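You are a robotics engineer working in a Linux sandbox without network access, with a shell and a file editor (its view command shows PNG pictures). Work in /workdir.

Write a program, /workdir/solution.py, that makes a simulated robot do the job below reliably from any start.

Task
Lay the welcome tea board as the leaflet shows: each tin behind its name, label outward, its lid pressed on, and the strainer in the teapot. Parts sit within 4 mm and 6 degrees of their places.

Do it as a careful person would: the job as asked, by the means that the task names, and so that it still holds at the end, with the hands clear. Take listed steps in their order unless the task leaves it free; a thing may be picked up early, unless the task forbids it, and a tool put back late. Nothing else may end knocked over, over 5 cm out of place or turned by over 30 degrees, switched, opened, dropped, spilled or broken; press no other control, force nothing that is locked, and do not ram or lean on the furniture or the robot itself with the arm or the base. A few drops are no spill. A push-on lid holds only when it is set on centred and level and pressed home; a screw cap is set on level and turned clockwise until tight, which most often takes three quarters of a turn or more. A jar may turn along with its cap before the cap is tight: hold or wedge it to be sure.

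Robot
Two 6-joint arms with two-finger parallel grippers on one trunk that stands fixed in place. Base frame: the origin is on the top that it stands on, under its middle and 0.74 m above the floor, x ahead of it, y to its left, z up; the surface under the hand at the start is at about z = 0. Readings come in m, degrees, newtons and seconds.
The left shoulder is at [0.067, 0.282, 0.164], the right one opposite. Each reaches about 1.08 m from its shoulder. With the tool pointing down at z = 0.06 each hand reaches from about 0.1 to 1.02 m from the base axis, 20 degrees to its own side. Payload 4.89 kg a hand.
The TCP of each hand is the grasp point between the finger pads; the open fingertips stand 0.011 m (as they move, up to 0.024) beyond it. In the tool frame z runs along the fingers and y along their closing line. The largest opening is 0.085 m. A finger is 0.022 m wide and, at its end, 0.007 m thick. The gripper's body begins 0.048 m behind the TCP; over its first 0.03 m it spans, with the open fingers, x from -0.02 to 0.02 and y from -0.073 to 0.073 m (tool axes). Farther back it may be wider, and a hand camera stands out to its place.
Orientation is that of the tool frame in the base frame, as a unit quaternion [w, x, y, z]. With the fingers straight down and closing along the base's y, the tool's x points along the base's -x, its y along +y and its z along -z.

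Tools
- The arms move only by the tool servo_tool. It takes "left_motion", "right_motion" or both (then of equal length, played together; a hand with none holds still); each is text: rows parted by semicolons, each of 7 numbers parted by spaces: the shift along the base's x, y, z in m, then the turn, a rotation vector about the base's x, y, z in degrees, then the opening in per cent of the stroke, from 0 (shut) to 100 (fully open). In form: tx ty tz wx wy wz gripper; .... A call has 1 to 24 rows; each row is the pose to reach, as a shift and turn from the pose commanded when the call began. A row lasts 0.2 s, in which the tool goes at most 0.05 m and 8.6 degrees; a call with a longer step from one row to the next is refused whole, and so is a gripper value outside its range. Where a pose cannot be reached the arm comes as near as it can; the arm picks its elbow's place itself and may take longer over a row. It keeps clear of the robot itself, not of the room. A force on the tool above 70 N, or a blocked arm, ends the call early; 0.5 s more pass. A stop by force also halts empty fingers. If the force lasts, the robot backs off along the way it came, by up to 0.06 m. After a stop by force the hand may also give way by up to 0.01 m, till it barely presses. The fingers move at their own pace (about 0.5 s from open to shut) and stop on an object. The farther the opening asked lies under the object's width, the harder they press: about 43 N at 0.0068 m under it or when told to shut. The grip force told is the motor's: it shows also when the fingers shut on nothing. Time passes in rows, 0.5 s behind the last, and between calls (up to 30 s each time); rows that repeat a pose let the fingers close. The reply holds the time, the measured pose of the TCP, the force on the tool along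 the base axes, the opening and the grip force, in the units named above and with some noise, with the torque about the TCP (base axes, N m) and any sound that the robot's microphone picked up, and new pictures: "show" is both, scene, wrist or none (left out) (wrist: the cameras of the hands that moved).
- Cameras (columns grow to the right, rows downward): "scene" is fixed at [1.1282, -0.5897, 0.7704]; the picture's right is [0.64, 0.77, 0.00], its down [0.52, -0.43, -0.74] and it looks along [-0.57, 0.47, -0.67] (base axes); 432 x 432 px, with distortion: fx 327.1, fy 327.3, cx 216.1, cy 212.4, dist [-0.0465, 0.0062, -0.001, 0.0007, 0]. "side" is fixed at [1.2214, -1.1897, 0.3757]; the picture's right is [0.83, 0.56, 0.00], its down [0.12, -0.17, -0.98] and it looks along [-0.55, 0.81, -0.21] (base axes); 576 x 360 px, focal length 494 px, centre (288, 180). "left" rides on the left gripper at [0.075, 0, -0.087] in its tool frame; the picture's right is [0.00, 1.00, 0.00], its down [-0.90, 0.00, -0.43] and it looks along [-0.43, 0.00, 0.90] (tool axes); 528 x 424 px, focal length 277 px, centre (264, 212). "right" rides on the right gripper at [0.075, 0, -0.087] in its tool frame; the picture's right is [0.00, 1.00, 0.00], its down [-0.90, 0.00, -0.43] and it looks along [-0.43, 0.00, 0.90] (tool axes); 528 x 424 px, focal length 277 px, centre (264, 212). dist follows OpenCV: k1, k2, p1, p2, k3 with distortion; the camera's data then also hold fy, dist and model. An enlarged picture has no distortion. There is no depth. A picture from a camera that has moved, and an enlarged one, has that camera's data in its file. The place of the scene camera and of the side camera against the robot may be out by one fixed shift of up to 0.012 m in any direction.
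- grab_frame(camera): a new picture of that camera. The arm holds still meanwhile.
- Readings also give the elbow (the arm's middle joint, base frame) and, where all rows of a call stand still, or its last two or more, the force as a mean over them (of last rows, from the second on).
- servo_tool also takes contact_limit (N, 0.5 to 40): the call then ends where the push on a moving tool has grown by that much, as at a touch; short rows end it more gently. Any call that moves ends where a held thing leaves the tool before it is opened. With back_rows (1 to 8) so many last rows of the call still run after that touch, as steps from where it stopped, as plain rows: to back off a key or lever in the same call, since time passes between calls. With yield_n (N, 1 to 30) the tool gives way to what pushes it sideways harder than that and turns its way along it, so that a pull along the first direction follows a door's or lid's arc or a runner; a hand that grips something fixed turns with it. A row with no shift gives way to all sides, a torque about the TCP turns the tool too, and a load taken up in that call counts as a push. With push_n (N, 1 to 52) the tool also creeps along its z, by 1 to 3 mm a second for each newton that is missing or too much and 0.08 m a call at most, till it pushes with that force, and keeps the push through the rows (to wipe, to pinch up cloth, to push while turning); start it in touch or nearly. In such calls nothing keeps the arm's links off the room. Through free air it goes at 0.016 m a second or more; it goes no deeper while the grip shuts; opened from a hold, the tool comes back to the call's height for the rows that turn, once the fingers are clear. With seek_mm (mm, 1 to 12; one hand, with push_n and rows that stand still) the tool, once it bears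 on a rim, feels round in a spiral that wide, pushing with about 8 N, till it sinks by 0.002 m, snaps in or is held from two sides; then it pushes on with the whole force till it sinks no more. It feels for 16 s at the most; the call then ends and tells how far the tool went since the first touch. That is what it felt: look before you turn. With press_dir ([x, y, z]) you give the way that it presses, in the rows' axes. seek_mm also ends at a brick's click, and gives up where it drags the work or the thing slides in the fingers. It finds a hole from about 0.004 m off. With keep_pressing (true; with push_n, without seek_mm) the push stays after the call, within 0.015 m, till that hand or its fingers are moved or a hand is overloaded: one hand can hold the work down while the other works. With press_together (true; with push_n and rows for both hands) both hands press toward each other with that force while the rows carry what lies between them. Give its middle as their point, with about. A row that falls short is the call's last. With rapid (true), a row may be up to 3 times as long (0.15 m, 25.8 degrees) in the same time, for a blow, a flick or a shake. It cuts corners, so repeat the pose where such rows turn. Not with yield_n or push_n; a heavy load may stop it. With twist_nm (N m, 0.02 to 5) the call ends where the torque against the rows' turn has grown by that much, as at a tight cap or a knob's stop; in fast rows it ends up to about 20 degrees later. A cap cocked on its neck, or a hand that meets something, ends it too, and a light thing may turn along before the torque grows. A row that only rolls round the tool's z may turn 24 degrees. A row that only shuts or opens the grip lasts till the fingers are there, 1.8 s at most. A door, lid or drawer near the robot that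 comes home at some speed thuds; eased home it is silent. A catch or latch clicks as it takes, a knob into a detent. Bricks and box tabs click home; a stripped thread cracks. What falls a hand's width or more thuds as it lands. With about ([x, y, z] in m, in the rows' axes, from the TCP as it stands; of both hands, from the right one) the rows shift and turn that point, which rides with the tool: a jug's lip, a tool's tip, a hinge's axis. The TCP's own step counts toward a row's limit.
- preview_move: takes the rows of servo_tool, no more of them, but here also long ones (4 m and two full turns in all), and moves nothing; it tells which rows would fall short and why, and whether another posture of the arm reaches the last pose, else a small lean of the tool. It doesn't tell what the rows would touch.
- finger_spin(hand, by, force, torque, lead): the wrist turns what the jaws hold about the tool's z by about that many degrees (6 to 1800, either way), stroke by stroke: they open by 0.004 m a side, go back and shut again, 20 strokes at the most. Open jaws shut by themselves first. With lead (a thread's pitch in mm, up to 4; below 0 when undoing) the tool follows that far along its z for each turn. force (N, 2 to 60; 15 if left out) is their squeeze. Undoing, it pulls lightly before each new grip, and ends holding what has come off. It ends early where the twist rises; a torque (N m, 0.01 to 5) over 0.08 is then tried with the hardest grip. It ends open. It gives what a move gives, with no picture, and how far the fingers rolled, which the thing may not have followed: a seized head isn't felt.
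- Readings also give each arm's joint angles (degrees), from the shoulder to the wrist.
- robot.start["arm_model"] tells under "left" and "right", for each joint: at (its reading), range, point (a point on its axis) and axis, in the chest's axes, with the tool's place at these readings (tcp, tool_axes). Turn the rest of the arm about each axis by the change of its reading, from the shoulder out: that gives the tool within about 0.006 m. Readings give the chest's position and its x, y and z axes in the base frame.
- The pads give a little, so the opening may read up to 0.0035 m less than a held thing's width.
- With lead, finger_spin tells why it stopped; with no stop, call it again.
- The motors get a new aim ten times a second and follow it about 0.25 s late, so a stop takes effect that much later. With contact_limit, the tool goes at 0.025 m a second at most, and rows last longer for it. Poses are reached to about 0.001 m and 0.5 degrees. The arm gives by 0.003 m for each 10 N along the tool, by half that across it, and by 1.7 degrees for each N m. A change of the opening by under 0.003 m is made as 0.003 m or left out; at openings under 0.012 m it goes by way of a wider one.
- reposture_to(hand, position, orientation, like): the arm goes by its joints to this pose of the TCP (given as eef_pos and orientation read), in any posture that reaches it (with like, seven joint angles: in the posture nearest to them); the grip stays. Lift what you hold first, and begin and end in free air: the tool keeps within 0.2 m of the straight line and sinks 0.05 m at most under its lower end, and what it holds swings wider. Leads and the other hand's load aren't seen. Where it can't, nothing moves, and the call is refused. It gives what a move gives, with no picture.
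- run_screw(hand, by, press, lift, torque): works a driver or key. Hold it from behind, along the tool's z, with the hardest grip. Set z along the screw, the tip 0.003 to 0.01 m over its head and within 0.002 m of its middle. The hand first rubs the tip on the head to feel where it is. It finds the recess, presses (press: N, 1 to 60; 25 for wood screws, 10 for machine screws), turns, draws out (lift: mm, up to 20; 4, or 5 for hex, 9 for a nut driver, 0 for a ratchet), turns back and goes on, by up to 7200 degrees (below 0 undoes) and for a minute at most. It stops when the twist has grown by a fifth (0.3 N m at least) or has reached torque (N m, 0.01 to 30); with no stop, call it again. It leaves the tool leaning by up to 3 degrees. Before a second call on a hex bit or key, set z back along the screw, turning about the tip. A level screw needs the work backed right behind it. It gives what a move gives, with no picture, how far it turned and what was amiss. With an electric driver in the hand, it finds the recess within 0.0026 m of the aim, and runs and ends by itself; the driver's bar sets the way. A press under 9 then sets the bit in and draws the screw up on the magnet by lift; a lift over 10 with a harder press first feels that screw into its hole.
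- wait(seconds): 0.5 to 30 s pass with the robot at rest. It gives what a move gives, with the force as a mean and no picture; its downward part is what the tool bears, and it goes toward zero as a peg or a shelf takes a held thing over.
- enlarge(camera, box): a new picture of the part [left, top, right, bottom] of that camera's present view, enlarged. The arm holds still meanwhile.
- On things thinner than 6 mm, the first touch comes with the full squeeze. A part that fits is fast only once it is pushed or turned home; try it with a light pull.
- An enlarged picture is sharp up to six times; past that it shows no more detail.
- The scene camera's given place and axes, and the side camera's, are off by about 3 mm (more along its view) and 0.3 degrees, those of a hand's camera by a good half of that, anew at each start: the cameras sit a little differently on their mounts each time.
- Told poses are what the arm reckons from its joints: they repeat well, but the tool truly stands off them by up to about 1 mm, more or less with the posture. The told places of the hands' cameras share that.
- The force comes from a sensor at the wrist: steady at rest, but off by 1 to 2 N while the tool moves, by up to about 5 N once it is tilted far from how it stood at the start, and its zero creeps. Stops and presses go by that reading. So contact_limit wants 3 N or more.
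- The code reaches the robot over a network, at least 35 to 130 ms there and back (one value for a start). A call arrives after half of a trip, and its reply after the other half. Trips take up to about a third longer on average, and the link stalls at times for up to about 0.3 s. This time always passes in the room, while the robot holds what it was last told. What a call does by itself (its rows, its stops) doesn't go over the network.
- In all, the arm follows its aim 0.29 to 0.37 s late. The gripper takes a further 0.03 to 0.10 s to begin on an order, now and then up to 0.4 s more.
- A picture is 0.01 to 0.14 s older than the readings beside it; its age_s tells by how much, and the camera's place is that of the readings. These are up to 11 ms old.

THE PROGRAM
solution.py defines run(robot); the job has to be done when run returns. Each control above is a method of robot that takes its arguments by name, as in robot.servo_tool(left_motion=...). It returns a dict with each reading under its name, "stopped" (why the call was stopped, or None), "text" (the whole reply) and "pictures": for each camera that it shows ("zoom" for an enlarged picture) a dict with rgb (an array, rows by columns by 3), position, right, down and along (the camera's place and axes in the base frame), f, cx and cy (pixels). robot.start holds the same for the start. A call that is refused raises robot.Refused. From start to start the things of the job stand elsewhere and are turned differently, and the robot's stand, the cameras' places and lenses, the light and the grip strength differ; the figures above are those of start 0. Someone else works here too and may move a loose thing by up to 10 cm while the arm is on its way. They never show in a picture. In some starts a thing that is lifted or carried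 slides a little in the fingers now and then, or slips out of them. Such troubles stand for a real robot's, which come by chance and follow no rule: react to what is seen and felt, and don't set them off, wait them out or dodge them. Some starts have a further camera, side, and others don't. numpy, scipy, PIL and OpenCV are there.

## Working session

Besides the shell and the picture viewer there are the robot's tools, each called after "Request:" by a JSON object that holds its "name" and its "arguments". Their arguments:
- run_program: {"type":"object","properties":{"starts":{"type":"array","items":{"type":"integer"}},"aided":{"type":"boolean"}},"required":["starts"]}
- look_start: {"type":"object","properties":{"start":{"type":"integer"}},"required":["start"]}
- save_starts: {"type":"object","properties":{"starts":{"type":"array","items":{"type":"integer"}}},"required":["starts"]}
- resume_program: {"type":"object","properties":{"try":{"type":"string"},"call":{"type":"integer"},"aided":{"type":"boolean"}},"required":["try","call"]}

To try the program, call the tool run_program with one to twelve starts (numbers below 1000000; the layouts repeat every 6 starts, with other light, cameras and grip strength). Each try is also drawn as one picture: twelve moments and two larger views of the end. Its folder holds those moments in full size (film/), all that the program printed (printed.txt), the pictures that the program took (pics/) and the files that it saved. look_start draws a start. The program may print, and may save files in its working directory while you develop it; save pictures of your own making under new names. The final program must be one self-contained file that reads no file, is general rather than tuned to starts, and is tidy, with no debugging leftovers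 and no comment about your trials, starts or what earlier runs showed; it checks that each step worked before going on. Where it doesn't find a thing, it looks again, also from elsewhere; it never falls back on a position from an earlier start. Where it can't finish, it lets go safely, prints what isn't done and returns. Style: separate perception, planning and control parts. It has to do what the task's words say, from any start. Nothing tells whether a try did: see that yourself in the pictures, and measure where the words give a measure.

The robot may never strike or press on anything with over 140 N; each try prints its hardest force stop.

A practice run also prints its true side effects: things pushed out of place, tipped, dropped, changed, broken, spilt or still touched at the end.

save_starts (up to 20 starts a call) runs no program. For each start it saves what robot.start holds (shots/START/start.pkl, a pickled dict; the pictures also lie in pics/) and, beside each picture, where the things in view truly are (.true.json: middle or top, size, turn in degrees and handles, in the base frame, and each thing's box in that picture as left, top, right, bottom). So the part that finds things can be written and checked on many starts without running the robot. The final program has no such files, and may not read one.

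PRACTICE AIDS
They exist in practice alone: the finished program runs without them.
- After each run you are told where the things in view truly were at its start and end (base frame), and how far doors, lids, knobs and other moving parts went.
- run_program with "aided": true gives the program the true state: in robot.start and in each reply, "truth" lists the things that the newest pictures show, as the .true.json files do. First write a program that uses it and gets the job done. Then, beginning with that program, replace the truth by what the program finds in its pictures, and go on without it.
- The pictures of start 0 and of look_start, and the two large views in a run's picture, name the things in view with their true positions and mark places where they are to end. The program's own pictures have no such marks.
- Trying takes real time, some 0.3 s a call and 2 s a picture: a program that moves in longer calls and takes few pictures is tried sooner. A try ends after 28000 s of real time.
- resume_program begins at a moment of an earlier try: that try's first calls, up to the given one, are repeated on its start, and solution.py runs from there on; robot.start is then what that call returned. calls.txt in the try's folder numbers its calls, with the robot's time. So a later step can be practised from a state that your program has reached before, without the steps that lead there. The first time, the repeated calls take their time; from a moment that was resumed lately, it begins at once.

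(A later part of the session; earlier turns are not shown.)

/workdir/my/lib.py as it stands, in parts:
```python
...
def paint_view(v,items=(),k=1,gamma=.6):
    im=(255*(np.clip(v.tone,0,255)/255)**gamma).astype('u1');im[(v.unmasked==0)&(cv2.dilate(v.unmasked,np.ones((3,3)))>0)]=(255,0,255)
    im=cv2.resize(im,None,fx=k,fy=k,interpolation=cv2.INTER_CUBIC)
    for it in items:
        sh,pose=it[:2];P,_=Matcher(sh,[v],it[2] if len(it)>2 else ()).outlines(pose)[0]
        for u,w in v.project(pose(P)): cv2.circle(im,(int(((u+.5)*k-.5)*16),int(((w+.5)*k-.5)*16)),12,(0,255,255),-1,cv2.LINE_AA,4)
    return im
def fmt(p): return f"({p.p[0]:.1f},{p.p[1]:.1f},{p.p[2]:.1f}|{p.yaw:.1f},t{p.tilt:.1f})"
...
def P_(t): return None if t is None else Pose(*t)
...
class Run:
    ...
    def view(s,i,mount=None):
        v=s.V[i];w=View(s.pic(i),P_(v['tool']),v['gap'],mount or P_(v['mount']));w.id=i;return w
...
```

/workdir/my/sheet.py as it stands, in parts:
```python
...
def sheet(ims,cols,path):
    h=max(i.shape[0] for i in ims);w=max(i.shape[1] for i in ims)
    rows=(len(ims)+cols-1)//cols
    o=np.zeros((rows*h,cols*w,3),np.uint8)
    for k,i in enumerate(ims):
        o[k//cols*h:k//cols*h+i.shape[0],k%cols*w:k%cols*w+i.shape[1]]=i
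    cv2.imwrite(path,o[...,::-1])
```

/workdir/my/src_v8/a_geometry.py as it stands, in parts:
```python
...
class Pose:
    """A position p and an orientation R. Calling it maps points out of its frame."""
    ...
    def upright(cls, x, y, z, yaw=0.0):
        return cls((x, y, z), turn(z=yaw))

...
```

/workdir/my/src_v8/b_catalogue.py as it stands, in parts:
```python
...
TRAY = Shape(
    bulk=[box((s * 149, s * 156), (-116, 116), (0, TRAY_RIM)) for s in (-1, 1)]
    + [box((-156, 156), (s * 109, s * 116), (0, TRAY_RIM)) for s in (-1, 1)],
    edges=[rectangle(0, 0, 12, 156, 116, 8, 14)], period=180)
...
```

```bash
cd /workdir; cat my/src/c_perception.py
```

```text
# ======================================================================================
# Perception: shapes are matched to the edges in the hand cameras' pictures
# ======================================================================================

# Hue range, saturation range.
PAINTS = {'red': ((-25, 18), (0.45, 1)), 'gold': ((22, 60), (0.5, 1)),
          'wood': ((15, 55), (0.35, 1)), 'green': ((80, 160), (0.3, 1)),
          'teal': ((125, 200), (0.2, 1)), 'blue': ((180, 245), (0.3, 1)),
          'pale': ((-180, 180), (0, 0.42))}


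class View:
    """One picture of a hand's camera, with the camera's place and the edges in it."""

    def __init__(self, picture, tool, gap, mount):
        axes = np.array([picture['right'], picture['down'], picture['along']], float).T
        told = Pose(np.array(picture['position']) * 1000, Rotation.from_matrix(axes).as_matrix())
        self.camera, self.tool = told @ mount, tool
        self.focal = picture['f']
        self.centre = np.array([picture['cx'], picture['cy']]) - 0.5
        self.tone = cv2.GaussianBlur(picture['rgb'].astype(np.float32), (0, 0), 0.9)
        self.size = np.array(self.tone.shape[1::-1])
        self.unmasked = self._outside_hand(gap)
        self.hsv = cv2.cvtColor(self.tone / 255, cv2.COLOR_RGB2HSV)
        self.brightest = float(cv2.blur(self.hsv[..., 2], (9, 9)).max())
        self._thin_edges()
        self.blurred, self.painted = {}, {}

    def _outside_hand(self, gap):
        mask = np.zeros(self.tone.shape[:2], np.uint8)
        mask[3:-3, 3:-3] = 1
        for block in finger_blocks(gap) + HAND_BODY[:1]:
            corners = self.project(self.tool(block.skin(1000)))
            cv2.fillConvexPoly(mask, cv2.convexHull(np.round(corners).astype(np.int32)), 0)
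        return cv2.erode(mask, np.ones((3, 3)))

    def _thin_edges(self):
        """Edges one pixel wide, as vectors of their strength along twice their direction."""
        gx, gy = (cv2.Sobel(self.tone, -1, i, 1 - i, scale=1 / 8) for i in (1, 0))
        xx, yy, xy = (gx * gx).mean(2), (gy * gy).mean(2), (gx * gy).mean(2)
        doubled = np.arctan2(2 * xy, xx - yy)
        slope = np.sqrt(np.hypot(xx - yy, 2 * xy))
        self.brightness = cv2.blur(self.tone.mean(2), (7, 7)) + 12
        self.grain = 2.5 * float(np.percentile(slope, 30)) + 0.1
        v, u = np.indices(slope.shape, np.float32)
        du, dv = np.cos(doubled / 2), np.sin(doubled / 2)
        crest = np.all([slope >= cv2.remap(slope, u + s * du, v + s * dv, cv2.INTER_LINEAR)
                        for s in (-1, 1)], 0)
        strength = self.strength(slope, self.brightness) * crest * self.unmasked
        self.edges = np.dstack([strength * np.cos(doubled), strength * np.sin(doubled)])

    def strength(self, slope, brightness):
        contrast = np.maximum(slope - self.grain, 0) / brightness
        return contrast / (contrast + 0.025)

    def edge_field(self, blur):
        if blur not in self.blurred:
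            self.blurred[blur] = cv2.GaussianBlur(self.edges, (0, 0), blur) * (2.5 * blur)
        return self.blurred[blur]

    def project(self, points):
        q = self.camera.local(points)
        return self.centre + self.focal * q[..., :2] / np.maximum(q[..., 2:], 5)

    def sample(self, image, pixels):
        u, v = (np.clip(pixels[..., i] + 0.5, 0, self.size[i] - 1).astype(int) for i in (0, 1))
        return image[v, u]

    def shows(self, points, blocks=()):
        """Which points lie in the picture and are hidden neither by the hand nor by a block."""
        seen = self.sample(self.unmasked, self.project(points)) > 0
        if len(blocks) and seen.any():
            depths = np.r_[1:30:4, 30:200:10][:, None]
            rays = points[seen, None] + unit(self.camera.p - points[seen])[:, None] * depths
            seen[seen] = distance_to(blocks, rays).min(1) > 0.5
        return seen

    def normals(self, points, tangents):
        along = unit(self.project(points + 0.1 * tangents) - self.project(points))
        return np.c_[-along[:, 1], along[:, 0]]

    def leverage(self, points, normals):
        """How far an edge moves across itself, in pixels, for each mm along the camera's axes."""
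        q = self.camera.local(points)
        return np.c_[normals, -(normals * q[:, :2]).sum(1) / q[:, 2]] * self.focal / q[:, 2:]

    def nearest_edges(self, pixels, normals, reach):
        """The offset along each normal to the most telling edge there, and its strength."""
        steps = np.arange(-math.ceil(reach) - 2, math.ceil(reach) + 2.1, 0.5)
        across = np.c_[-normals[:, 1], normals[:, 0]]
        profile = 0
        for aside in (-1.5, 0, 1.5):
            spots = (pixels + aside * across)[:, None] + steps[:, None] * normals[:, None]
            profile += cv2.remap(self.tone, spots.astype(np.float32), None, cv2.INTER_CUBIC) / 3
        slope = np.linalg.norm(profile[:, 2:] - profile[:, :-2], axis=2) / math.sqrt(3)
        before, middle, after, steps = slope[:, :-2], slope[:, 1:-1], slope[:, 2:], steps[2:-2]
        strength = self.strength(middle, self.sample(self.brightness, pixels)[:, None])
        strength *= (middle > before) & (middle >= after) & (np.abs(steps) <= reach)
        best = np.arange(len(pixels)), (strength * np.exp(-(steps / reach) ** 2)).argmax(1)
        bend = np.minimum(before[best] - 2 * middle[best] + after[best], -1e-6)
        fine = np.clip(0.25 * (before[best] - after[best]) / bend, -0.5, 0.5)
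        return steps[best[1]] + fine, strength[best]

    def has_paint(self, points, paint):
        if paint not in self.painted:
            (low, high), (palest, richest) = PAINTS[paint]
            hue, saturation, value = np.moveaxis(self.hsv, -1, 0)
            glare = (value > 0.9 * self.brightest) & (paint == 'gold')
            self.painted[paint] = glare | (((hue - low) % 360 <= high - low)
                                           & (saturation >= palest) & (saturation <= richest))
        return self.sample(self.painted[paint], self.project(points))


@dataclass
class Match:
    pose: Pose
    support: float = 0.0
    paint: float = 0.0

    def convinces(self, support=0.3):
        return self.support >= support and self.paint >= 0.35


class Matcher:
    """Finds the pose of one shape in some views, allowing for the blocks that may hide it.

    Spans and spreads are six numbers, for the shifts and turns along the axes of a frame.
    """
    PIXEL_STEPS = (1.5, 2.2, 3.3, 5.0, 7.5, 11.0, 16.0, 24.0)

    def __init__(self, shape, views, blocks=()):
        self.shape, self.views, self.blocks = shape, views, blocks

    def outlines(self, pose):
        """For each view, the edge points to be expected in it, in the shape's own frame."""
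        found = []
        for view in self.views:
            points, tangents = self.shape.outline(pose.local(view.camera.p))
            seen = view.shows(pose(points), self.blocks)
            found.append((points[seen], tangents[seen]))
        return found

    def locate(self, guess, spans, frame=None):
        """The best match within the spans around a guess."""
        frame = frame or Pose(guess(self.shape.middle))
        spans = np.array(spans, float)
        outlines = self.outlines(guess)
        if sum(len(points) for points, _ in outlines) < 15:
            return Match(guess)
        matches = [self.refine(guess, frame, delta, spans / 2, outlines)
                   for delta in self.sweep(guess, frame, spans, outlines, keep=3)]
        best = max(matches, key=lambda match: match.support)
        delta = np.r_[frame.local(best.pose(guess.local(frame.p))),
                      turn_vector(frame.R.T @ best.pose.R @ guess.R.T @ frame.R)]
        return self.refine(guess, frame, delta, spans / 2, self.outlines(best.pose))

    def scan(self, centre, spans, keep):
        """Likely poses within wide spans, judged by the edges that show from straight above."""
        outline = self.shape.outline(np.array([0, 0, 1e4]))
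        if len(self.shape.profile):
            outline = tuple(part[self._on_top_rings(*outline)] for part in outline)
        frame = Pose(centre.p)
        deltas = self.sweep(centre, frame, np.array(spans, float), [outline] * len(self.views),
                            keep, by_paint=self.shape.paint is not None)
        return [centre.nudged(frame, delta) for delta in deltas]

    @staticmethod
    def _on_top_rings(points, tangents):
        on_ring = (np.abs((points * tangents).sum(1)) < 1e-3) & (tangents[:, 2] == 0)
        return on_ring & (points[:, 2] > 7)

    def scan_tumbled(self, centre, reach, keep):
        """Likely poses around a point of a thing that leans or has fallen over."""
        across = np.arange(-reach, reach + 1, 5)
        ticks = [across, across, [TRAY_FLOOR / 2, BOARD_TOP - 2], [0], [0], [0]]
        shifts = np.stack(np.meshgrid(*ticks, indexing='ij')[:3], -1)
        found = []
        for R in self.shape.tumbles():
            pose = self.shape.resting(R, centre * (1, 1, 0))
            outlines = [self.shape.outline(pose.local(view.camera.p)) for view in self.views]
            scores = self._score_grid(pose, Pose(), ticks, self._thinned(outlines, 70), 3.0,
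                                      self.shape.paint is not None)
            scores *= distance_to(self.blocks, pose(self.shape.middle) + shifts) > 0
            found += [(score, pose.shifted(delta[:3]))
                      for score, delta in self._peaks(scores, ticks, 3)]
        best = []
        for _, pose in sorted(found, key=lambda pair: -pair[0]):
            near = sum(math.dist(pose(self.shape.middle), other(self.shape.middle)) < 25
                       for other in best)
            if near < 4 and len(best) < keep:
                best.append(pose)
        return best

    def sweep(self, guess, frame, spans, outlines, keep, by_paint=False):
        """Try a grid of poses, then finer grids around the best; gives their offsets."""
        outlines = self._thinned(outlines, 160)
        rates = np.max([np.sqrt((self._jacobian(view, guess, frame, *outline)[0] ** 2).mean(0))
                        for view, outline in zip(self.views, outlines) if len(outline[0])], 0)
        count = sum(len(points) for points, _ in outlines)

        def best_on_grid(centre, spans, keep, budget):
            for pixels in self.PIXEL_STEPS:
                halves = np.round(spans * rates / pixels).astype(int)
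                if np.prod(2.0 * halves + 1) * count <= budget:
                    break
            ticks = [middle + np.linspace(-span, span, 2 * half + 1) * (half > 0)
                     for middle, span, half in zip(centre, spans, halves)]
            scores = self._score_grid(guess, frame, ticks, outlines, 0.55 * pixels, by_paint)
            deltas = [delta for _, delta in self._peaks(scores, ticks, keep)]
            if pixels <= self.PIXEL_STEPS[1]:
                return deltas
            finer = np.minimum(spans, pixels / 1.5 / (rates + 1e-9))
            return [best_on_grid(delta, finer, 1, budget)[0] for delta in deltas]

        return best_on_grid(np.zeros(6), spans, keep, 1.2e7 if spans[:2].max() > 60 else 2e6)

    @staticmethod
    def _thinned(outlines, count):
        return [tuple(part[::len(part) // count + 1] for part in outline) for outline in outlines]

    @staticmethod
    def _peaks(scores, ticks, keep):
        peaks = np.argwhere(scores == maximum_filter(scores, 3))
        return [(scores[tuple(peak)], np.array([tick[i] for tick, i in zip(ticks, peak)]))
                for peak in peaks[np.argsort(-scores[tuple(peaks.T)])[:keep]]]

    def _score_grid(self, guess, frame, ticks, outlines, blur, by_paint):
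        shifts = np.stack(np.meshgrid(*ticks[:3], indexing='ij'), -1).reshape(-1, 3) @ frame.R.T
        scores = []
        for angles in itertools.product(*ticks[3:]):
            pose = guess.nudged(frame, (0, 0, 0, *angles))
            weight = np.ones(len(shifts))
            if by_paint:
                patches = pose(self.shape.patch[::2]) + shifts[:, None]
                weight = np.minimum(self._paint_share(patches), 0.6)
            alive = weight > 0.2
            total, seen = np.zeros(len(shifts)), np.full(len(shifts), 0.0)
            for view, (points, tangents) in zip(self.views, outlines):
                normal = view.normals(pose(points), tangents @ pose.R.T)
                pixels = view.project(pose(points) + shifts[alive, None])
                edges = view.sample(view.edge_field(blur), pixels)
                agreement = (edges[..., 0] * (normal[:, 0] ** 2 - normal[:, 1] ** 2)
                             + edges[..., 1] * 2 * normal[:, 0] * normal[:, 1])
                total[alive] += np.clip(agreement, -0.5, 1).sum(1)
                seen[alive] += 0.2 * len(points) + 0.8 * view.sample(view.unmasked, pixels).sum(1)
            scores.append(weight * total / (seen + 1))
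        return np.array(scores).T.reshape([len(tick) for tick in ticks])

    def _paint_share(self, points, blocks=()):
        painted = seen = 0
        for view in self.views:
            shown = view.shows(points, blocks)
            painted = painted + (shown & view.has_paint(points, self.shape.paint)).sum(-1)
            seen = seen + shown.sum(-1)
        return painted / np.maximum(seen, 3)

    def _jacobian(self, view, pose, frame, points, tangents):
        """Edge movement for each unit of the pose's offsets, and of the camera's own."""
        points = pose(points)
        normals = view.normals(points, tangents @ pose.R.T)
        in_camera = view.leverage(points, normals)
        in_frame = in_camera @ view.camera.R.T @ frame.R
        by_pose = np.c_[in_frame, np.radians(np.cross(frame.local(points), in_frame))]
        by_camera = -np.c_[in_camera, np.radians(np.cross(view.camera.local(points), in_camera))]
        return by_pose, by_camera, normals

    def _edge_misfits(self, pose, frame, outlines, reach):
        rows = []
        for view, (points, tangents) in zip(self.views, outlines):
            if len(points):
                by_pose, by_camera, normals = self._jacobian(view, pose, frame, points, tangents)
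                misfit, strength = view.nearest_edges(view.project(pose(points)), normals, reach)
                rows.append(np.c_[by_pose, by_camera, misfit, strength])
        rows = np.vstack(rows or [np.zeros((1, 14))])
        return rows[:, :12], rows[:, 12], rows[:, 13]

    @staticmethod
    def _robust_step(jacobian, misfit, strength, reach, so_far, spreads):
        prior = 1 / (np.asarray(spreads) + 1e-4) ** 2
        step = np.zeros(len(so_far))
        for _ in range(5):
            weight = 2 * strength / (1 + ((misfit - jacobian @ step) / (0.4 * reach)) ** 2) ** 2
            step = np.linalg.solve(jacobian.T @ (jacobian * weight[:, None]) + np.diag(prior),
                                   jacobian.T @ (weight * misfit) - prior * so_far)
        return step

    def refine(self, guess, frame, delta, spreads, outlines):
< truncated lines 290-305 >
...nes(pose)) - 0.25).sum())

    def _agreements(self, pose, outlines):
        agreements = [np.zeros(5)]
        for view, (points, tangents) in zip(self.views, outlines):
            normal = view.normals(pose(points), tangents @ pose.R.T)
            edges = view.sample(view.edge_field(1.2), view.project(pose(points)))
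            agreements.append(edges[:, 0] * (normal[:, 0] ** 2 - normal[:, 1] ** 2)
                              + edges[:, 1] * 2 * normal[:, 0] * normal[:, 1])
        return np.clip(np.concatenate(agreements), -0.5, 1)

    def paint(self, pose):
        if self.shape.paint is None:
            return 1.0
        return float(self._paint_share(pose(self.shape.patch), self.blocks))

    def calibrate(self, pose):
        """Fit the pose of a level thing together with the error of the camera's mount."""
        frame, delta = Pose(pose.p), np.zeros(12)
        told = [view.camera for view in self.views]
        spreads = (5, 5, 0, 0, 0, 2) + (2, 2, 2, 0.2, 0.2, 0.2)
        for reach in (9, 7, 5, 4, 3, 2.5, 2, 1.5, 1.5):
            now = pose.nudged(frame, delta[:6])
            delta += self._robust_step(*self._edge_misfits(now, frame, self.outlines(now), reach),
                                       reach, delta, spreads)
            correction = Pose(delta[6:9], turn(*delta[9:]))
            for view, camera in zip(self.views, told):
                view.camera = camera @ correction
        pose = pose.nudged(frame, delta[:6])
        return Match(pose, self.support(pose, self.outlines(pose)), self.paint(pose)), correction


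def locate_gripped(grip, view, expected, blocks):
    """The pose of a part on which the fingers have just closed; they centre it between them."""
    frame = Pose(expected(grip.shape.middle), turn(z=view.tool.yaw))
    spans = (5, 1.5, 0, 0, 0, grip.twist / 3)
    return Matcher(grip.shape, [view], blocks).locate(expected, spans, frame)


def locate_held(grip, view, hold):
    """The pose of a part in the fingers, where it may have slid down or, more rarely, swung."""
    matcher, expected = Matcher(grip.shape, [view]), view.tool @ hold
    pads = Pose(view.tool((0, 0, 5)), turn(z=view.tool.yaw))
    if grip.shape is SPOON:
        expected = matcher.locate(expected, (0, 2.5, 0, 3, 0, 0), pads).pose
    slid = max((expected.raised(-slide) for slide in np.arange(-9, grip.overlap, 1.5)),
               key=matcher.evidence)
    if grip.shape is SPOON:
        return matcher.locate(slid, (0, 1.5, 0, 2, 0, 0), pads)
    upright = matcher.locate(slid, (0, 1.5, 2, 0, 0, grip.twist), pads)
    swung = matcher.locate(upright.pose, (5, 1.5, 6, 3, 12, grip.twist / 3), pads)
    return swung if swung.support > upright.support + 0.07 else upright


def plate_paints(views, board):
    """The paint of the name plate before each tin's place, which is the paint of its tin."""
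    def share(place, paint):
        points = board(rectangle(NAME_PLATE_X, place[1], BOARD_TOP, 5.4, 24, 3)[0])
        return sum((view.has_paint(points, paint) & view.shows(points)).mean() for view in views)

    return max(itertools.permutations(TINS), key=lambda paints: sum(map(share, TIN_PLACES, paints)))


def facing_label(views, shape, pose, blocks):
    """A tin's pose turned so that its x points out of the label; None if the views leave that open.

    The label is on the face that shows no paint, or on the only face that is out of sight.
    """
    faces = [pose.spun(angle) for angle in (0, 90, 180, 270)]
    bare, hidden = np.zeros(4), np.zeros(4, bool)
    for i, face in enumerate(faces):
        points, votes = face(TIN_LABEL), []
        for view in views:
            if unit(view.camera.p - points.mean(0)) @ face.R[:, 0] > 0.2:
                votes += list(~view.has_paint(points, shape.paint)[view.shows(points, blocks)])
        hidden[i] = len(votes) <= 20
        bare[i] = 0 if hidden[i] else np.mean(votes)
    second, first = np.sort(bare)[-2:]
    if hidden.sum() == 1 and first < 0.1:
        return faces[hidden.argmax()]
    return faces[bare.argmax()] if first > 0.55 and first > second + 0.25 else None


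Survey = collections.namedtuple('Survey', 'views centre reach')
Sighting = collections.namedtuple('Sighting', 'pose carrier')


class Scene:
    """What is known of the things on the table."""

    def __init__(self):
        self.board, self.leaflet = Thing('board', BOARD), Thing('leaflet', LEAFLET)
        self.holder = Thing('spoon holder', SPOON_HOLDER)
        self.trays = {side: Thing('tray', TRAY) for side in SIDES}
        self.parts = []

    def blocks(self, *but):
        things = [self.board, self.leaflet, self.holder, *self.trays.values(), *self.parts]
        return [RACKS] + [block for thing in things if thing not in but for block in thing.blocks()]

    def fixed(self):
        """What stands high enough to meet an arm's links."""
        return WALLS + [RACKS] + self.leaflet.blocks()

    def level(self, point):
        """The height of the surface that a thing would stand on at a point."""
        spot = np.array([point[0], point[1], BOARD_TOP / 2])
        if self.board.seat and self.board.blocks()[0].distance(spot) < 0:
            in_recess = distance_to(BOARD.hollows, self.board.pose.local(spot) + (0, 0, 14)) < -15
            return RECESS_FLOOR if in_recess else BOARD_TOP
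        areas = [TRAY_AREA.carried_by(tray.pose) for tray in self.trays.values() if tray.seat]
        return TRAY_FLOOR if distance_to(areas, spot) < 0 else TABLE_TOP

    def ground(self, point):
        return np.array([point[0], point[1], self.level(point)])

    def missing(self):
        return [thing for thing in [self.holder] + self.parts if thing.seat is None]

    def lose(self, thing):
        """Forget where a thing is, and all that it carries."""
        thing.last_seen = thing.middle
        for part in self.parts:
            if part.carrier is thing:
                self.lose(part)
        thing.seat, thing.carrier, thing.label_seen = None, None, False

    def has_room(self, shape, pose, carrier=None):
        """Whether a shape at a pose would stay out of the things that are known."""
        others = self.blocks(self.board, carrier) + ARM_FEET
        cores = np.array([block.pose.p for block in shape.blocks_at(pose)])
        return (distance_to(others, pose(shape.skin)).min() > (-4 if pose.tilt < 1 else -12)
                and distance_to(others, cores).min() > 0
                and distance_to(self.leaflet.blocks(), cores * (1, 1, 0)).min() > 8)

    # ---- Following things whose places are known

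    def matcher(self, thing, views):
        near = [block for block in self.blocks(thing)
                if thing.seat is None or block.distance(thing.pose.p) < 300]
        return Matcher(thing.shape, views, near)

    def confirm(self, thing, views, spans, support=0.3):
        """Look for a thing close to where it is believed to be; faint edges need its paint."""
        if thing.shape is SPOON and not thing.fallen:
            return self.stands_in_slot(thing, views)
        yaw_shows = thing.shape.period > 0 or thing.pose.tilt > 10
        spans = np.array(spans) * (1, 1, 1, 1, 1, yaw_shows)
        match = self.matcher(thing, views).locate(thing.pose, spans)
        confirmed = match.convinces(support) or match.support >= support + 0.1
        if confirmed:
            thing.seen_at(match.pose)
        return confirmed

    def stands_in_slot(self, spoon, views):
        """A spoon stands only in a slot, and there it can do no more than lean a little."""
        mouth = spoon.pose @ Pose((0, 0, 20))
        match = self.matcher(spoon, views).locate(spoon.pose, (1, 1, 0, 4, 5, 6), mouth)
        return spoon.carrier is not None and match.support > 0.17

    def confirm_board(self, views):
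        return self.confirm(self.board, views, (5, 5, 0, 0, 0, 1.5), 0.35)

    def measure(self, part, views):
        """Fit a part in full to close views; it counts as upright unless they clearly deny that.

        What looks alike from afar is told apart here: the two ends of a fallen part, the two
        sides of a tin's lid, and the ways that the teapot's spout may point.
        """
        if part.shape is SPOON and not part.fallen:
            return self.stands_in_slot(part, views)
        matcher, guesses = self.matcher(part, views), [part.pose]
        if part.fallen:
            guesses.append(matcher.locate(part.pose, (30, 30, 0, 0, 0, 15)).pose)
        if part.fallen or part.shape is TIN_LID:
            guesses += [guess @ Pose(2 * part.shape.middle, turn(x=180)) for guess in guesses]
        match = max((matcher.locate(guess, (6, 6, 8, 8, 8, 8)) for guess in guesses),
                    key=lambda match: matcher.evidence(match.pose))
        if part.shape is TEAPOT:
            turned = max(map(match.pose.spun, range(0, 360, 6)), key=matcher.evidence)
            match = matcher.locate(turned, (3, 3, 3, 4, 4, 4))
        if match.pose.tilt < 15:
            middle = match.pose(part.shape.middle)
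            guess = Pose.upright(*(middle - part.shape.middle), match.pose.yaw)
            upright = matcher.locate(guess, (3, 3, 4, 0, 0, part.shape.twist))
            if upright.support > match.support - 0.05:
                match = upright
        if match.convinces(0.33):
            part.seen_at(match.pose)
        return match.convinces(0.33)

    def well_in_view(self, thing, views):
        matcher = self.matcher(thing, views)
        shown = sum(len(points) for points, _ in matcher.outlines(thing.pose))
        whole = sum(len(thing.shape.outline(thing.pose.local(view.camera.p))[0]) for view in views)
        return shown > 0.55 * whole

    def doubtful(self, views):
        """Follow the things that have shifted a little, and give those that may be gone.

        The spoons are too thin to be judged from afar, and a lid speaks for what it covers.
        """
        sizeable = [thing for thing in [self.holder] + self.parts if thing.shape is not SPOON]
        covered = [thing.carrier for thing in sizeable]
        return [thing for thing in sizeable
                if thing.seat and thing not in covered and self.well_in_view(thing, views)
                and not self.confirm(thing, views, (6, 6, 0, 0, 0, 6), 0.33)]

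    def read_labels(self, views):
        for tin in self.parts:
            if tin.seat and not tin.facing_known and not tin.fallen:
                pose = facing_label(views, tin.shape, tin.pose, self.blocks(tin))
                if pose:
                    tin.seen_at(pose)
                    tin.label_seen = True

    # ---- Finding things whose places are not known

    def find_fixture(self, thing, views, centre, spans, support):
        """Look for a large thing that stands on the table."""
        matcher = self.matcher(thing, views)
        guesses = matcher.scan(centre, spans, 4) + ([thing.pose] if thing.seat else [])
        best = max((matcher.locate(guess, (6, 6, 0, 0, 0, 2)) for guess in guesses),
                   key=lambda match: match.support)
        if best.convinces(support):
            thing.put(best.pose)
        return best.convinces(support)

    def standing(self, shape, count, survey):
        """The likeliest upright poses of a shape in a survey."""
        matcher = Matcher(shape, survey.views, self.blocks())
        turns_in_scan = shape.period / 2 * (len(shape.profile) == 0)
        guesses = matcher.scan(Pose((*survey.centre[:2], TRAY_FLOOR)),
                               (survey.reach, survey.reach, 0, 0, 0, turns_in_scan),
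                               count + (8 if turns_in_scan else 2))
        spans = (6, 15, 0, 0, 0, 4) if turns_in_scan else (6, 6, 0, 0, 0, shape.period / 2)
        guesses = [guess.at_height(self.level(guess.p)) for guess in guesses]
        return [matcher.locate(guess, spans, guess) for guess in guesses]

    def tumbled(self, shape, survey):
        """The likeliest poses in a survey of a shape that does not stand upright."""
        matcher = Matcher(shape, survey.views, self.blocks())
        return [matcher.locate(guess, (4, 4, 8, 8, 8, 8))
                for guess in matcher.scan_tumbled(survey.centre, survey.reach, 16)]

    def find_standing(self, surveys):
        """Give each missing thing the best upright match of its shape that has room.

        The spoons are taken to be in their holder, until the fingers tell otherwise.
        """
        shapes = collections.Counter(thing.shape for thing in self.missing())
        found = [(shape, match) for shape, count in shapes.items() if shape is not SPOON
                 for survey in surveys for match in self.standing(shape, count, survey)]
        for shape, match in sorted(found, key=lambda pair: -pair[1].support):
            thing = next((thing for thing in self.missing() if thing.shape is shape), None)
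            if thing and match.convinces(0.4) and self.has_room(shape, match.pose):
                thing.put(match.pose)
        if self.holder.seat:
            spoons = [part for part in self.parts if part.shape is SPOON]
            for spoon, slot in zip(spoons, HOLDER_SLOTS):
                spoon.put(self.holder.pose @ slot, self.holder)
        self.read_labels([view for survey in surveys for view in survey.views])

    def free_slots(self, spoon):
        """The slots in which a missing spoon may stand."""
        slots = [Sighting(spoon.goal, self.board)]
        if self.holder.seat:
            slots += [Sighting(self.holder.pose @ slot, self.holder) for slot in HOLDER_SLOTS]
        return [slot for slot in slots if self.has_room(SPOON, *slot)]

    def sightings(self, thing, survey):
        """Where a survey may show a thing: upright at first, then fallen if it may have fallen."""
        found, may_have_fallen = [], thing in self.parts and thing.last_seen is not None
        if thing.shape is not SPOON:
            found += [(match, None) for match in self.standing(thing.shape, 2, survey)]
            if may_have_fallen and thing.support.seat:
                matcher = Matcher(thing.shape, survey.views, self.blocks())
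                found.append((matcher.locate(thing.goal, (2, 2, 4, 0, 0, 0)), thing.support))
        yield from self._likeliest(thing, found, 0.52)
        found = [(match, carrier) for match, carrier in found if match.support < 0.52]
        if may_have_fallen:
            found += [(match, None) for match in self.tumbled(thing.shape, survey)]
        yield from self._likeliest(thing, found, 0.3)

    def _likeliest(self, thing, found, support):
        likely, axis = [], [(0, 0, 0), (0, 0, 60)]
        for match, carrier in sorted(found, key=lambda pair: -pair[0].support):
            repeated = any(np.allclose(pose(axis), match.pose(axis), atol=6) for pose, _ in likely)
            if (match.convinces(support) and not repeated
                    and self.has_room(thing.shape, match.pose, carrier)):
                likely.append(Sighting(match.pose, carrier))
        return likely[:3]
```

```bash
cd /workdir; cat my/lib.py | head -80; ls runs/031_start74/pics | head -40; grep -n "TRAY" -A12 my/src/b_catalogue.py | sed -n 1,80p; for f in runs/02[34]*/dbg.txt runs/031*/dbg.txt; do echo $(basename $(dirname $f)) $(grep "fit TRAY" $f | awk '{print $4, $(NF-1)}' | tr '\n' ' '); done
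```

```text
import glob,json,pickle,sys,time
sys.path.insert(0,'/workdir/my')
from sheet import sheet
for f in sorted(glob.glob('/workdir/my/src/[a-g]_*.py')): exec(compile(open(f).read(),f,'exec'))
np.set_printoptions(precision=2,suppress=True,linewidth=170)
def old_view(e,mount=None):
    return View(e['pic'],Pose(e['pose'][0]*1e3,e['pose'][1]),e['gap']*1e3,mount or Pose())
def paint_view(v,items=(),k=1,gamma=.6):
    im=(255*(np.clip(v.tone,0,255)/255)**gamma).astype('u1');im[(v.unmasked==0)&(cv2.dilate(v.unmasked,np.ones((3,3)))>0)]=(255,0,255)
    im=cv2.resize(im,None,fx=k,fy=k,interpolation=cv2.INTER_CUBIC)
    for it in items:
        sh,pose=it[:2];P,_=Matcher(sh,[v],it[2] if len(it)>2 else ()).outlines(pose)[0]
        for u,w in v.project(pose(P)): cv2.circle(im,(int(((u+.5)*k-.5)*16),int(((w+.5)*k-.5)*16)),12,(0,255,255),-1,cv2.LINE_AA,4)
    return im
def fmt(p): return f"({p.p[0]:.1f},{p.p[1]:.1f},{p.p[2]:.1f}|{p.yaw:.1f},t{p.tilt:.1f})"
import os
def P_(t): return None if t is None else Pose(*t)
def shape_named(n): return TINS[n[4:]] if n[4:] in TINS else globals()[n]
class Run:
    def __init__(s,d):
        s.d=d if os.path.isdir(d) else sorted(glob.glob(f'/workdir/runs/{d}*'))[-1];s.D=pickle.load(open(s.d+'/dbg.pkl','rb'));s.V={v['id']:v for v in s.D['views']};s.ids=list(s.V)
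    def pic(s,i):
        f=sorted([f for f in glob.glob(f'{s.d}/pics/*.png') if '/000_' not in f],key=lambda f:int(os.path.basename(f).split('_')[0]))[s.ids.index(i)];p=json.load(open(f[:-3]+'json'));p['rgb']=cv2.imread(f)[...,::-1].copy();return p
    def view(s,i,mount=None):
        v=s.V[i];w=View(s.pic(i),P_(v['tool']),v['gap'],mount or P_(v['mount']));w.id=i;return w
    def matcher(s,f): return Matcher(shape_named(f['shape']),[s.view(i) for i in f['views']],[Block(P_(b[0]),b[1],b[2]) for b in f['blocks']])
    def show(s,ids,cols=4,out='/workdir/my/z.png',k=1,fits=True):
        ims=[]
        for i in ids:
            im=paint_view(s.view(i),[(shape_named(f['shape']),P_(f['pose']),[Block(P_(b[0]),b[1],b[2]) for b in f['blocks']]) for f in s.D['fits'] if i in f['views'] and fits],k)
            cv2.putText(im,f'{os.path.basename(s.d)} {i}',(4,16),0,.5,(255,255,0),1);ims.append(im)
        if out: sheet(ims,cols,out)
        return ims
000_left.json
000_left.png
000_right.json
000_right.png
000_scene.json
000_scene.png
000_side.json
000_side.png
002_right.json
002_right.png
014_right.json
014_right.png
018_zoom.json
018_zoom.png
020_left.json
020_left.png
024_left.json
024_left.png
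027_zoom.json
027_zoom.png
029_zoom.json
029_zoom.png
033_zoom.json
033_zoom.png
036_right.json
036_right.png
040_right.json
040_right.png
042_zoom.json
042_zoom.png
045_zoom.json
045_zoom.png
048_zoom.json
048_zoom.png
055_zoom.json
055_zoom.png
060_right.json
060_right.png
061_zoom.json
061_zoom.png
244:TABLE_TOP, TRAY_FLOOR, TRAY_RIM = 0.0, 6.0, 13.0
245:TRAY_AREA = box((-156, 156), (-116, 116), (-500, 500), 12)
246:TRAY = Shape(
247:    bulk=[box((s * 149, s * 156), (-116, 116), (0, TRAY_RIM)) for s in (-1, 1)]
248:    + [box((-156, 156), (s * 109, s * 116), (0, TRAY_RIM)) for s in (-1, 1)],
249-    edges=[rectangle(0, 0, 12, 156, 116, 8, 14)], period=180)
250-
251-# The board's frame: x toward the guest, y along the board, the origin under its middle.
252-BOARD_TOP, RECESS_FLOOR, CHAMFER = 22.0, 10.0, 1.5
253-BOTTLE_PLACES = [(-80, -75), (-80, -155)]
254-TIN_PLACES = [(-80, 20), (-80, 90), (-80, 160)]
255-TEAPOT_PLACE, JAR_PLACE = (60, -110), (78, 160)
256-CUP_PLACES = [(78, 25), (78, 92)]
257-SPOON_PLACES = [(12, 125), (12, 55)]
258-NAME_PLATE_X, REST_TOP, SLOT_FLOOR = -42, 54.0, 24.0
259-
260-
023_start39 (527.8,279.5,-0.0|1.7,t0.0) s0.55 (594.0,281.4,-0.0|1.7,t0.0) s0.52 (519.8,279.3,-0.0|1.7,t0.0) s0.46 (549.5,280.1,-0.0|1.6,t0.0) s0.41 (495.2,-448.2,0.0|2.1,t0.0) s0.44
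023_start40 (498.1,308.2,-0.0|9.6,t0.0) s0.53 (520.3,-422.9,-0.0|-0.2,t0.0) s0.52 (548.1,-422.4,-0.0|-0.5,t0.0) s0.41 (571.0,-423.0,-0.0|-0.2,t0.0) s0.41 (573.4,-422.9,-0.0|-0.2,t0.0) s0.40
023_start41 (519.3,289.8,-0.0|-0.1,t0.0) s0.47 (587.2,289.7,-0.0|-0.1,t0.0) s0.46 (529.6,-437.8,-0.0|-3.5,t0.0) s0.57 (586.5,-441.3,-0.0|-3.5,t0.0) s0.41
023_start42 (488.6,311.9,-0.0|-0.9,t0.0) s0.54 (549.0,311.0,-0.0|-0.8,t0.0) s0.40 (497.2,-438.7,-0.0|-6.0,t0.0) s0.60 (469.4,-435.8,-0.0|-5.9,t0.0) s0.42 (497.8,-438.8,-0.0|-6.0,t0.0) s0.59
023_start43 (497.8,300.6,-0.0|-6.8,t0.0) s0.51 (495.8,-453.5,-0.0|-8.0,t0.0) s0.47
023_start44 (515.1,292.5,-0.0|-4.6,t0.0) s0.50 (582.0,287.1,-0.0|-4.6,t0.0) s0.46 (514.8,-445.2,-0.0|3.0,t0.0) s0.53 (508.0,-445.5,-0.0|3.0,t0.0) s0.46
023_start45 (528.9,278.6,-0.0|1.3,t0.0) s0.48 (595.0,281.4,-0.0|1.8,t0.0) s0.47 (493.3,-448.4,-0.0|2.2,t0.0) s0.47
023_start46 (499.3,307.8,-0.0|9.6,t0.0) s0.54 (564.9,318.8,-0.0|9.5,t0.0) s0.41 (521.8,-420.5,-0.0|-0.3,t0.0) s0.57 (549.6,-420.3,-0.0|-0.6,t0.0) s0.43 (570.6,-420.5,-0.0|-0.7,t0.0) s0.43 (585.2,-420.9,-0.0|-0.4,t0.0) s0.42
023_start47 (519.8,291.0,-0.0|0.3,t0.0) s0.51 (585.2,291.3,-0.0|0.3,t0.0) s0.47 (571.1,291.3,-0.0|0.3,t0.0) s0.42 (529.0,-437.4,-0.0|-3.5,t0.0) s0.53
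023_start48 (489.4,311.9,-0.0|-1.0,t0.0) s0.51 (494.9,-437.6,-0.0|-6.2,t0.0) s0.45
023_start49 (499.5,299.3,-0.0|-7.0,t0.0) s0.57 (477.0,302.1,-0.0|-7.0,t0.0) s0.41 (493.2,-451.7,-0.0|-8.2,t0.0) s0.54
023_start50 (518.9,292.1,-0.0|-5.0,t0.0) s0.50 (498.5,293.9,-0.0|-5.0,t0.0) s0.40 (584.5,286.4,-0.0|-4.9,t0.0) s0.46 (517.5,-445.5,-0.0|3.3,t0.0) s0.45
024_start51 (526.8,280.0,-0.0|1.8,t0.0) s0.56 (587.0,281.9,-0.0|1.8,t0.0) s0.47 (508.4,279.4,-0.0|1.8,t0.0) s0.42 (548.9,280.7,-0.0|1.8,t0.0) s0.41 (495.2,-449.3,-0.0|2.4,t0.0) s0.45
024_start52 (498.3,306.9,0.0|9.7,t0.0) s0.49 (522.7,-420.8,-0.0|-0.1,t0.0) s0.47 (552.4,-420.8,-0.0|-0.1,t0.0) s0.42
024_start53 (521.1,290.2,-0.0|0.1,t0.0) s0.49 (586.7,290.3,-0.0|0.2,t0.0) s0.46 (572.7,290.3,-0.0|0.1,t0.0) s0.43 (531.5,-436.0,-0.0|-3.6,t0.0) s0.56 (584.8,-439.4,-0.0|-3.8,t0.0) s0.42
024_start54 (487.2,313.0,0.0|-0.7,t0.0) s0.51 (495.4,-438.1,-0.0|-6.0,t0.0) s0.57
024_start55 (499.6,299.2,-0.0|-6.9,t0.0) s0.52 (495.7,-452.6,-0.0|-8.2,t0.0) s0.45
024_start56 (515.5,293.0,-0.0|-4.8,t0.0) s0.48 (582.3,287.4,-0.0|-4.8,t0.0) s0.47 (514.4,-445.7,-0.0|2.9,t0.0) s0.51
024_start57 (530.0,279.4,-0.0|1.8,t0.0) s0.43 (595.1,281.5,-0.0|1.8,t0.0) s0.43 (494.8,-448.0,-0.0|2.1,t0.0) s0.46
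024_start58 (499.0,308.1,-0.0|9.7,t0.0) s0.53 (519.7,-420.6,-0.0|-0.2,t0.0) s0.49
024_start59 (521.8,289.4,-0.0|0.2,t0.0) s0.48 (584.2,289.6,-0.0|0.1,t0.0) s0.42 (550.9,289.6,0.0|0.2,t0.0) s0.41 (529.1,-437.1,-0.0|-3.6,t0.0) s0.49
024_start60 (489.3,312.4,0.0|-1.0,t0.0) s0.50 (494.5,-437.1,-0.0|-6.2,t0.0) s0.47
024_start61 (498.4,300.2,-0.0|-7.1,t0.0) s0.51 (493.8,-453.1,-0.0|-8.1,t0.0) s0.56
024_start62 (516.4,292.8,-0.0|-4.8,t0.0) s0.47 (583.3,287.2,-0.0|-4.8,t0.0) s0.46 (518.1,-447.4,-0.0|3.1,t0.0) s0.52
031_start63 (530.2,279.6,-0.0|1.8,t0.0) s0.48 (592.8,281.5,-0.0|1.7,t0.0) s0.43 (493.0,-448.6,-0.0|2.0,t0.0) s0.52
031_start64 (498.7,308.8,-0.0|9.7,t0.0) s0.53 (525.2,-421.6,-0.0|-0.2,t0.0) s0.47
031_start65 (519.5,290.6,-0.0|0.1,t0.0) s0.48 (586.9,290.7,-0.0|0.1,t0.0) s0.46 (527.6,-437.4,-0.0|-3.7,t0.0) s0.40
031_start66 (489.3,311.5,0.0|-0.9,t0.0) s0.51 (496.9,-437.5,-0.0|-5.8,t0.0) s0.51 (505.8,-438.5,-0.0|-5.9,t0.0) s0.42
031_start67 (498.6,299.1,-0.0|-7.0,t0.0) s0.54 (492.9,-452.2,-0.0|-8.1,t0.0) s0.47
031_start68 (517.4,292.9,-0.0|-4.9,t0.0) s0.51 (583.3,287.3,-0.0|-4.9,t0.0) s0.47 (497.3,294.7,-0.0|-4.9,t0.0) s0.41 (560.1,289.3,-0.0|-4.9,t0.0) s0.40 (517.2,-447.7,-0.0|3.1,t0.0) s0.58 (550.5,-445.9,-0.0|3.0,t0.0) s0.42
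031_start69 (529.0,280.2,-0.0|2.0,t0.0) s0.50 (594.4,282.4,-0.0|1.9,t0.0) s0.49 (494.9,-450.0,-0.0|2.1,t0.0) s0.46
031_start70 (499.9,306.9,0.0|9.5,t0.0) s0.48 (523.6,-421.4,-0.0|-0.3,t0.0) s0.43
031_start71 (520.5,290.4,-0.0|0.1,t0.0) s0.49 (586.7,290.4,-0.0|0.1,t0.0) s0.47 (527.8,-437.5,-0.0|-3.6,t0.0) s0.49
031_start72 (488.2,312.2,-0.0|-0.8,t0.0) s0.52 (499.2,-439.1,-0.0|-6.0,t0.0) s0.48 (499.3,-439.1,-0.0|-6.0,t0.0) s0.49
031_start73 (498.1,299.7,-0.0|-6.9,t0.0) s0.57 (494.8,-454.1,-0.0|-8.3,t0.0) s0.55
031_start74 (516.9,291.8,-0.0|-5.7,t0.0) s0.42 (582.9,288.1,0.0|-4.8,t0.0) s0.43 (514.6,-445.1,-0.0|3.0,t0.0) s0.51
```

```bash
cd /workdir/my; cat > u1.py <<'E'
from lib import *
r=Run('031_start74')
fs=[f for f in r.D['fits'] if f['shape']=='TRAY']
for f in fs: print(f['views'],fmt(P_(f['pose'])),f.get('support'))
ids=fs[0]['views']
ims=[]
for i in ids:
    v=r.view(i)
    ims.append(paint_view(v,[],1.5))
for i in ids:
    v=r.view(i)
    ims.append(paint_view(v,[(TRAY,Pose.upright(516.9,291.8,0,-4.8)),(TRAY,Pose.upright(582.9,288.1,0,-4.8))],1.5))
sheet(ims,2,'z.png')
E
python3 u1.py; sed -n 1,140p src/b_catalogue.py
```

```text
[20, 22] (516.9,291.8,-0.0|-5.7,t0.0) 0.4155477826954052
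[20, 22] (582.9,288.1,0.0|-4.8,t0.0) 0.42708375240442864
[20, 22] (496.5,293.9,-0.0|-5.6,t0.0) 0.3461247787014522
[20, 22] (559.3,290.0,0.0|-4.8,t0.0) 0.3406386832886895
[32, 34] (514.6,-445.1,-0.0|3.0,t0.0) 0.5137145853324366
[32, 34] (550.1,-443.2,-0.0|2.9,t0.0) 0.3658393852122861
[32, 34] (512.0,-384.4,-0.0|3.7,t0.0) 0.21803457122261696
[32, 34] (595.7,-440.8,-0.0|3.0,t0.0) 0.32902753899103904


# ======================================================================================
# Catalogue: the robot's measures, the shapes of the things and the leaflet's steps
# ======================================================================================

SIDES = {'left': 1, 'right': -1}
FULL_GAP = 85.0
POINTING_DOWN = np.diag([-1.0, 1.0, -1.0])
CAMERA_IN_TOOL = Pose((75, 0, -87), turn(y=-25.55) @ turn(z=90))
CAMERA_FOCAL, CAMERA_SIZE = 277.1, np.array([528, 424])


def attitude(yaw, pitch=0.0):
    """Fingers down and closing level; pitch leans the hand away from its camera."""
    return turn(z=yaw) @ turn(y=pitch) @ POINTING_DOWN


def fingertip(gap):
    """How far the fingertips stand beyond the TCP; the fingers swing on 57 mm links."""
    return 11 + 53 * (math.sqrt(1 - ((gap / 2 - 5.1) / 57) ** 2) - 0.755)


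def finger_blocks(gap):
    """The pad, its backing and the two links of each finger, in the tool frame."""
    def link(start, end, half_width, half_thickness):
        dy, dz = np.subtract(end, start)
        middle = Pose((0, *np.add(start, end) / 2), turn(x=math.degrees(math.atan2(-dy, dz))))
        return Block(middle, np.array([half_width, half_thickness, math.hypot(dy, dz) / 2 + 4]))

    tip, inner = fingertip(gap), gap / 2
    blocks = []
    for s in (-1, 1):
        blocks += [box((-11, 11), (s * inner, s * (inner + 7)), (tip - 38, tip)),
                   box((-8, 8), (s * inner, s * (inner + 14)), (tip - 46, tip - 6)),
                   link((s * (inner + 12), tip - 46), (s * (46 + gap / 5), -62), 14, 10),
                   link((s * (inner + 8), tip - 44), (s * 13, -77), 20, 6)]
    return blocks


HAND_BODY = [box((-20, 20), (-73, 73), (-78, -48)), cylinder(44, -280, -78),
             box((40, 100), (-25, 25), (-120, -78))]


class Shape:
    """A rigid thing: a turned profile of (radius, height), straight edges, rounded rods.

    sharp lists the profile's corners that show as rings from any side. bulk is the room that
    the thing takes up, and patch holds points at which its paint shows. The outline repeats
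    after a turn by period; that is 0 for a round thing. twist is how far it may turn unnoticed.
    stages are the tilts at which it can be let go while it is being turned upright.
    """

    def __init__(self, bulk, profile=(), sharp=(), edges=(), rods=(), solid=(), patch=None,
                 paint=None, period=0, stages=(90, 180)):
        self.bulk, self.patch, self.paint, self.stages = bulk, patch, paint, stages
        self.period, self.twist = period, period / 24
        self.profile, self.sharp = np.array(profile, float).reshape(-1, 2), sharp
        self.edges, self.rods, self.solid = joined(edges), rods, solid
        self.height = max(block.pose.p[2] + block.half[2] for block in bulk)
        self.middle = np.array([0, 0, self.height / 2])
        self.section = np.zeros((640, 240), np.uint8)
        if len(profile):
            closed = np.vstack([self.profile, (-1, profile[-1][1]), (-1, profile[0][1])])
            cv2.fillPoly(self.section, [np.round(closed * 4 + (0, 8)).astype(np.int32)], 1)
            self.section = cv2.erode(self.section, np.ones((3, 3)))

    def skin(self):
        return np.vstack([block.skin(10) for block in self.bulk])

    def blocks_at(self, pose):
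        return [block.carried_by(pose) for block in self.bulk]

    def resting(self, R, spot):
        """The pose in which the thing, turned by R, rests with its middle over a spot."""
        pose = Pose(spot - R @ self.middle, R)
        return pose.raised(spot[2] - pose(self.skin)[:, 2].min())

    def tumbles(self):
        """A grid of the orientations, other than upright, in which the thing may come to rest.

        A spoon is taken to lie with its hollow up.
        """
        step = min(15, 800 / self.height)
        rolls = range(0, self.period, 30) if self.period and len(self.profile) else [0]
        for tilt in range(15, 181, 15):
            count = max(1, round(360 * math.sin(math.radians(tilt)) / step))
            for azimuth, roll in itertools.product(np.arange(count) * 360 / count, rolls):
                yield turn(z=azimuth) @ turn(y=-tilt) @ turn(z=roll)

    def contains(self, points):
        rows = np.clip(points[..., 2] * 4 + 8.5, 0, 639).astype(int)
        columns = np.clip(np.hypot(points[..., 0], points[..., 1]) * 4 + 0.5, 0, 239).astype(int)
        return (self.section[rows, columns] > 0) | (distance_to(self.solid, points) < -0.2)

    def in_sight(self, points, eye):
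        depths = np.r_[0.8, 1.5, 2.5, 4:20:2, 20:130:6]
        rays = points[:, None] + unit(eye - points)[:, None] * depths[:, None]
        return ~self.contains(rays).any(1)

    def outline(self, eye):
        """The edge points that an eye sees, and their tangents, in the thing's own frame."""
        curves = [self.edges] + self._rings(eye) + self._flanks(eye)
        for a, b, radius in self.rods:
            points, tangents = line(a, b, math.ceil(math.dist(a, b) / 4))
            across = unit(np.cross(tangents, eye - points)) * radius
            for edge in (points + across, points - across):
                free = ~self.contains(edge - 3 * unit(eye - edge))
                curves.append((edge[free], tangents[free]))
        points, tangents = joined(curves)
        seen = self.in_sight(points, eye)
        return points[seen], tangents[seen]

    def _rings(self, eye):
        rings = []
        for i, (radius, z) in enumerate(self.profile):
            points, tangents = circle(radius, z, 16 + round(radius))
            if i in self.sharp:
                rings.append((points, tangents))
            elif 0 < i < len(self.profile) - 1:
                sight = eye - points
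                outward = (sight[:, :2] * points[:, :2]).sum(1) / radius
                below, above = (dz * outward - dr * sight[:, 2]
                                for dr, dz in np.diff(self.profile[i - 1:i + 2], axis=0))
                rings.append((points[below * above < 0], tangents[below * above < 0]))
        return rings

    def _flanks(self, eye):
        flanks = []
        for (r0, z0), (r1, z1) in zip(self.profile, self.profile[1:]):
            if z1 - z0 < 3:
                continue
            slope = (r1 - r0) / (z1 - z0)
            cos = (r0 + slope * (eye[2] - z0)) / (math.hypot(eye[0], eye[1]) + 1e-9)
            if abs(cos) >= 1:
                continue
            for s in (-1, 1):
                angle = math.atan2(eye[1], eye[0]) + s * math.acos(cos)
                x, y = math.cos(angle), math.sin(angle)
```

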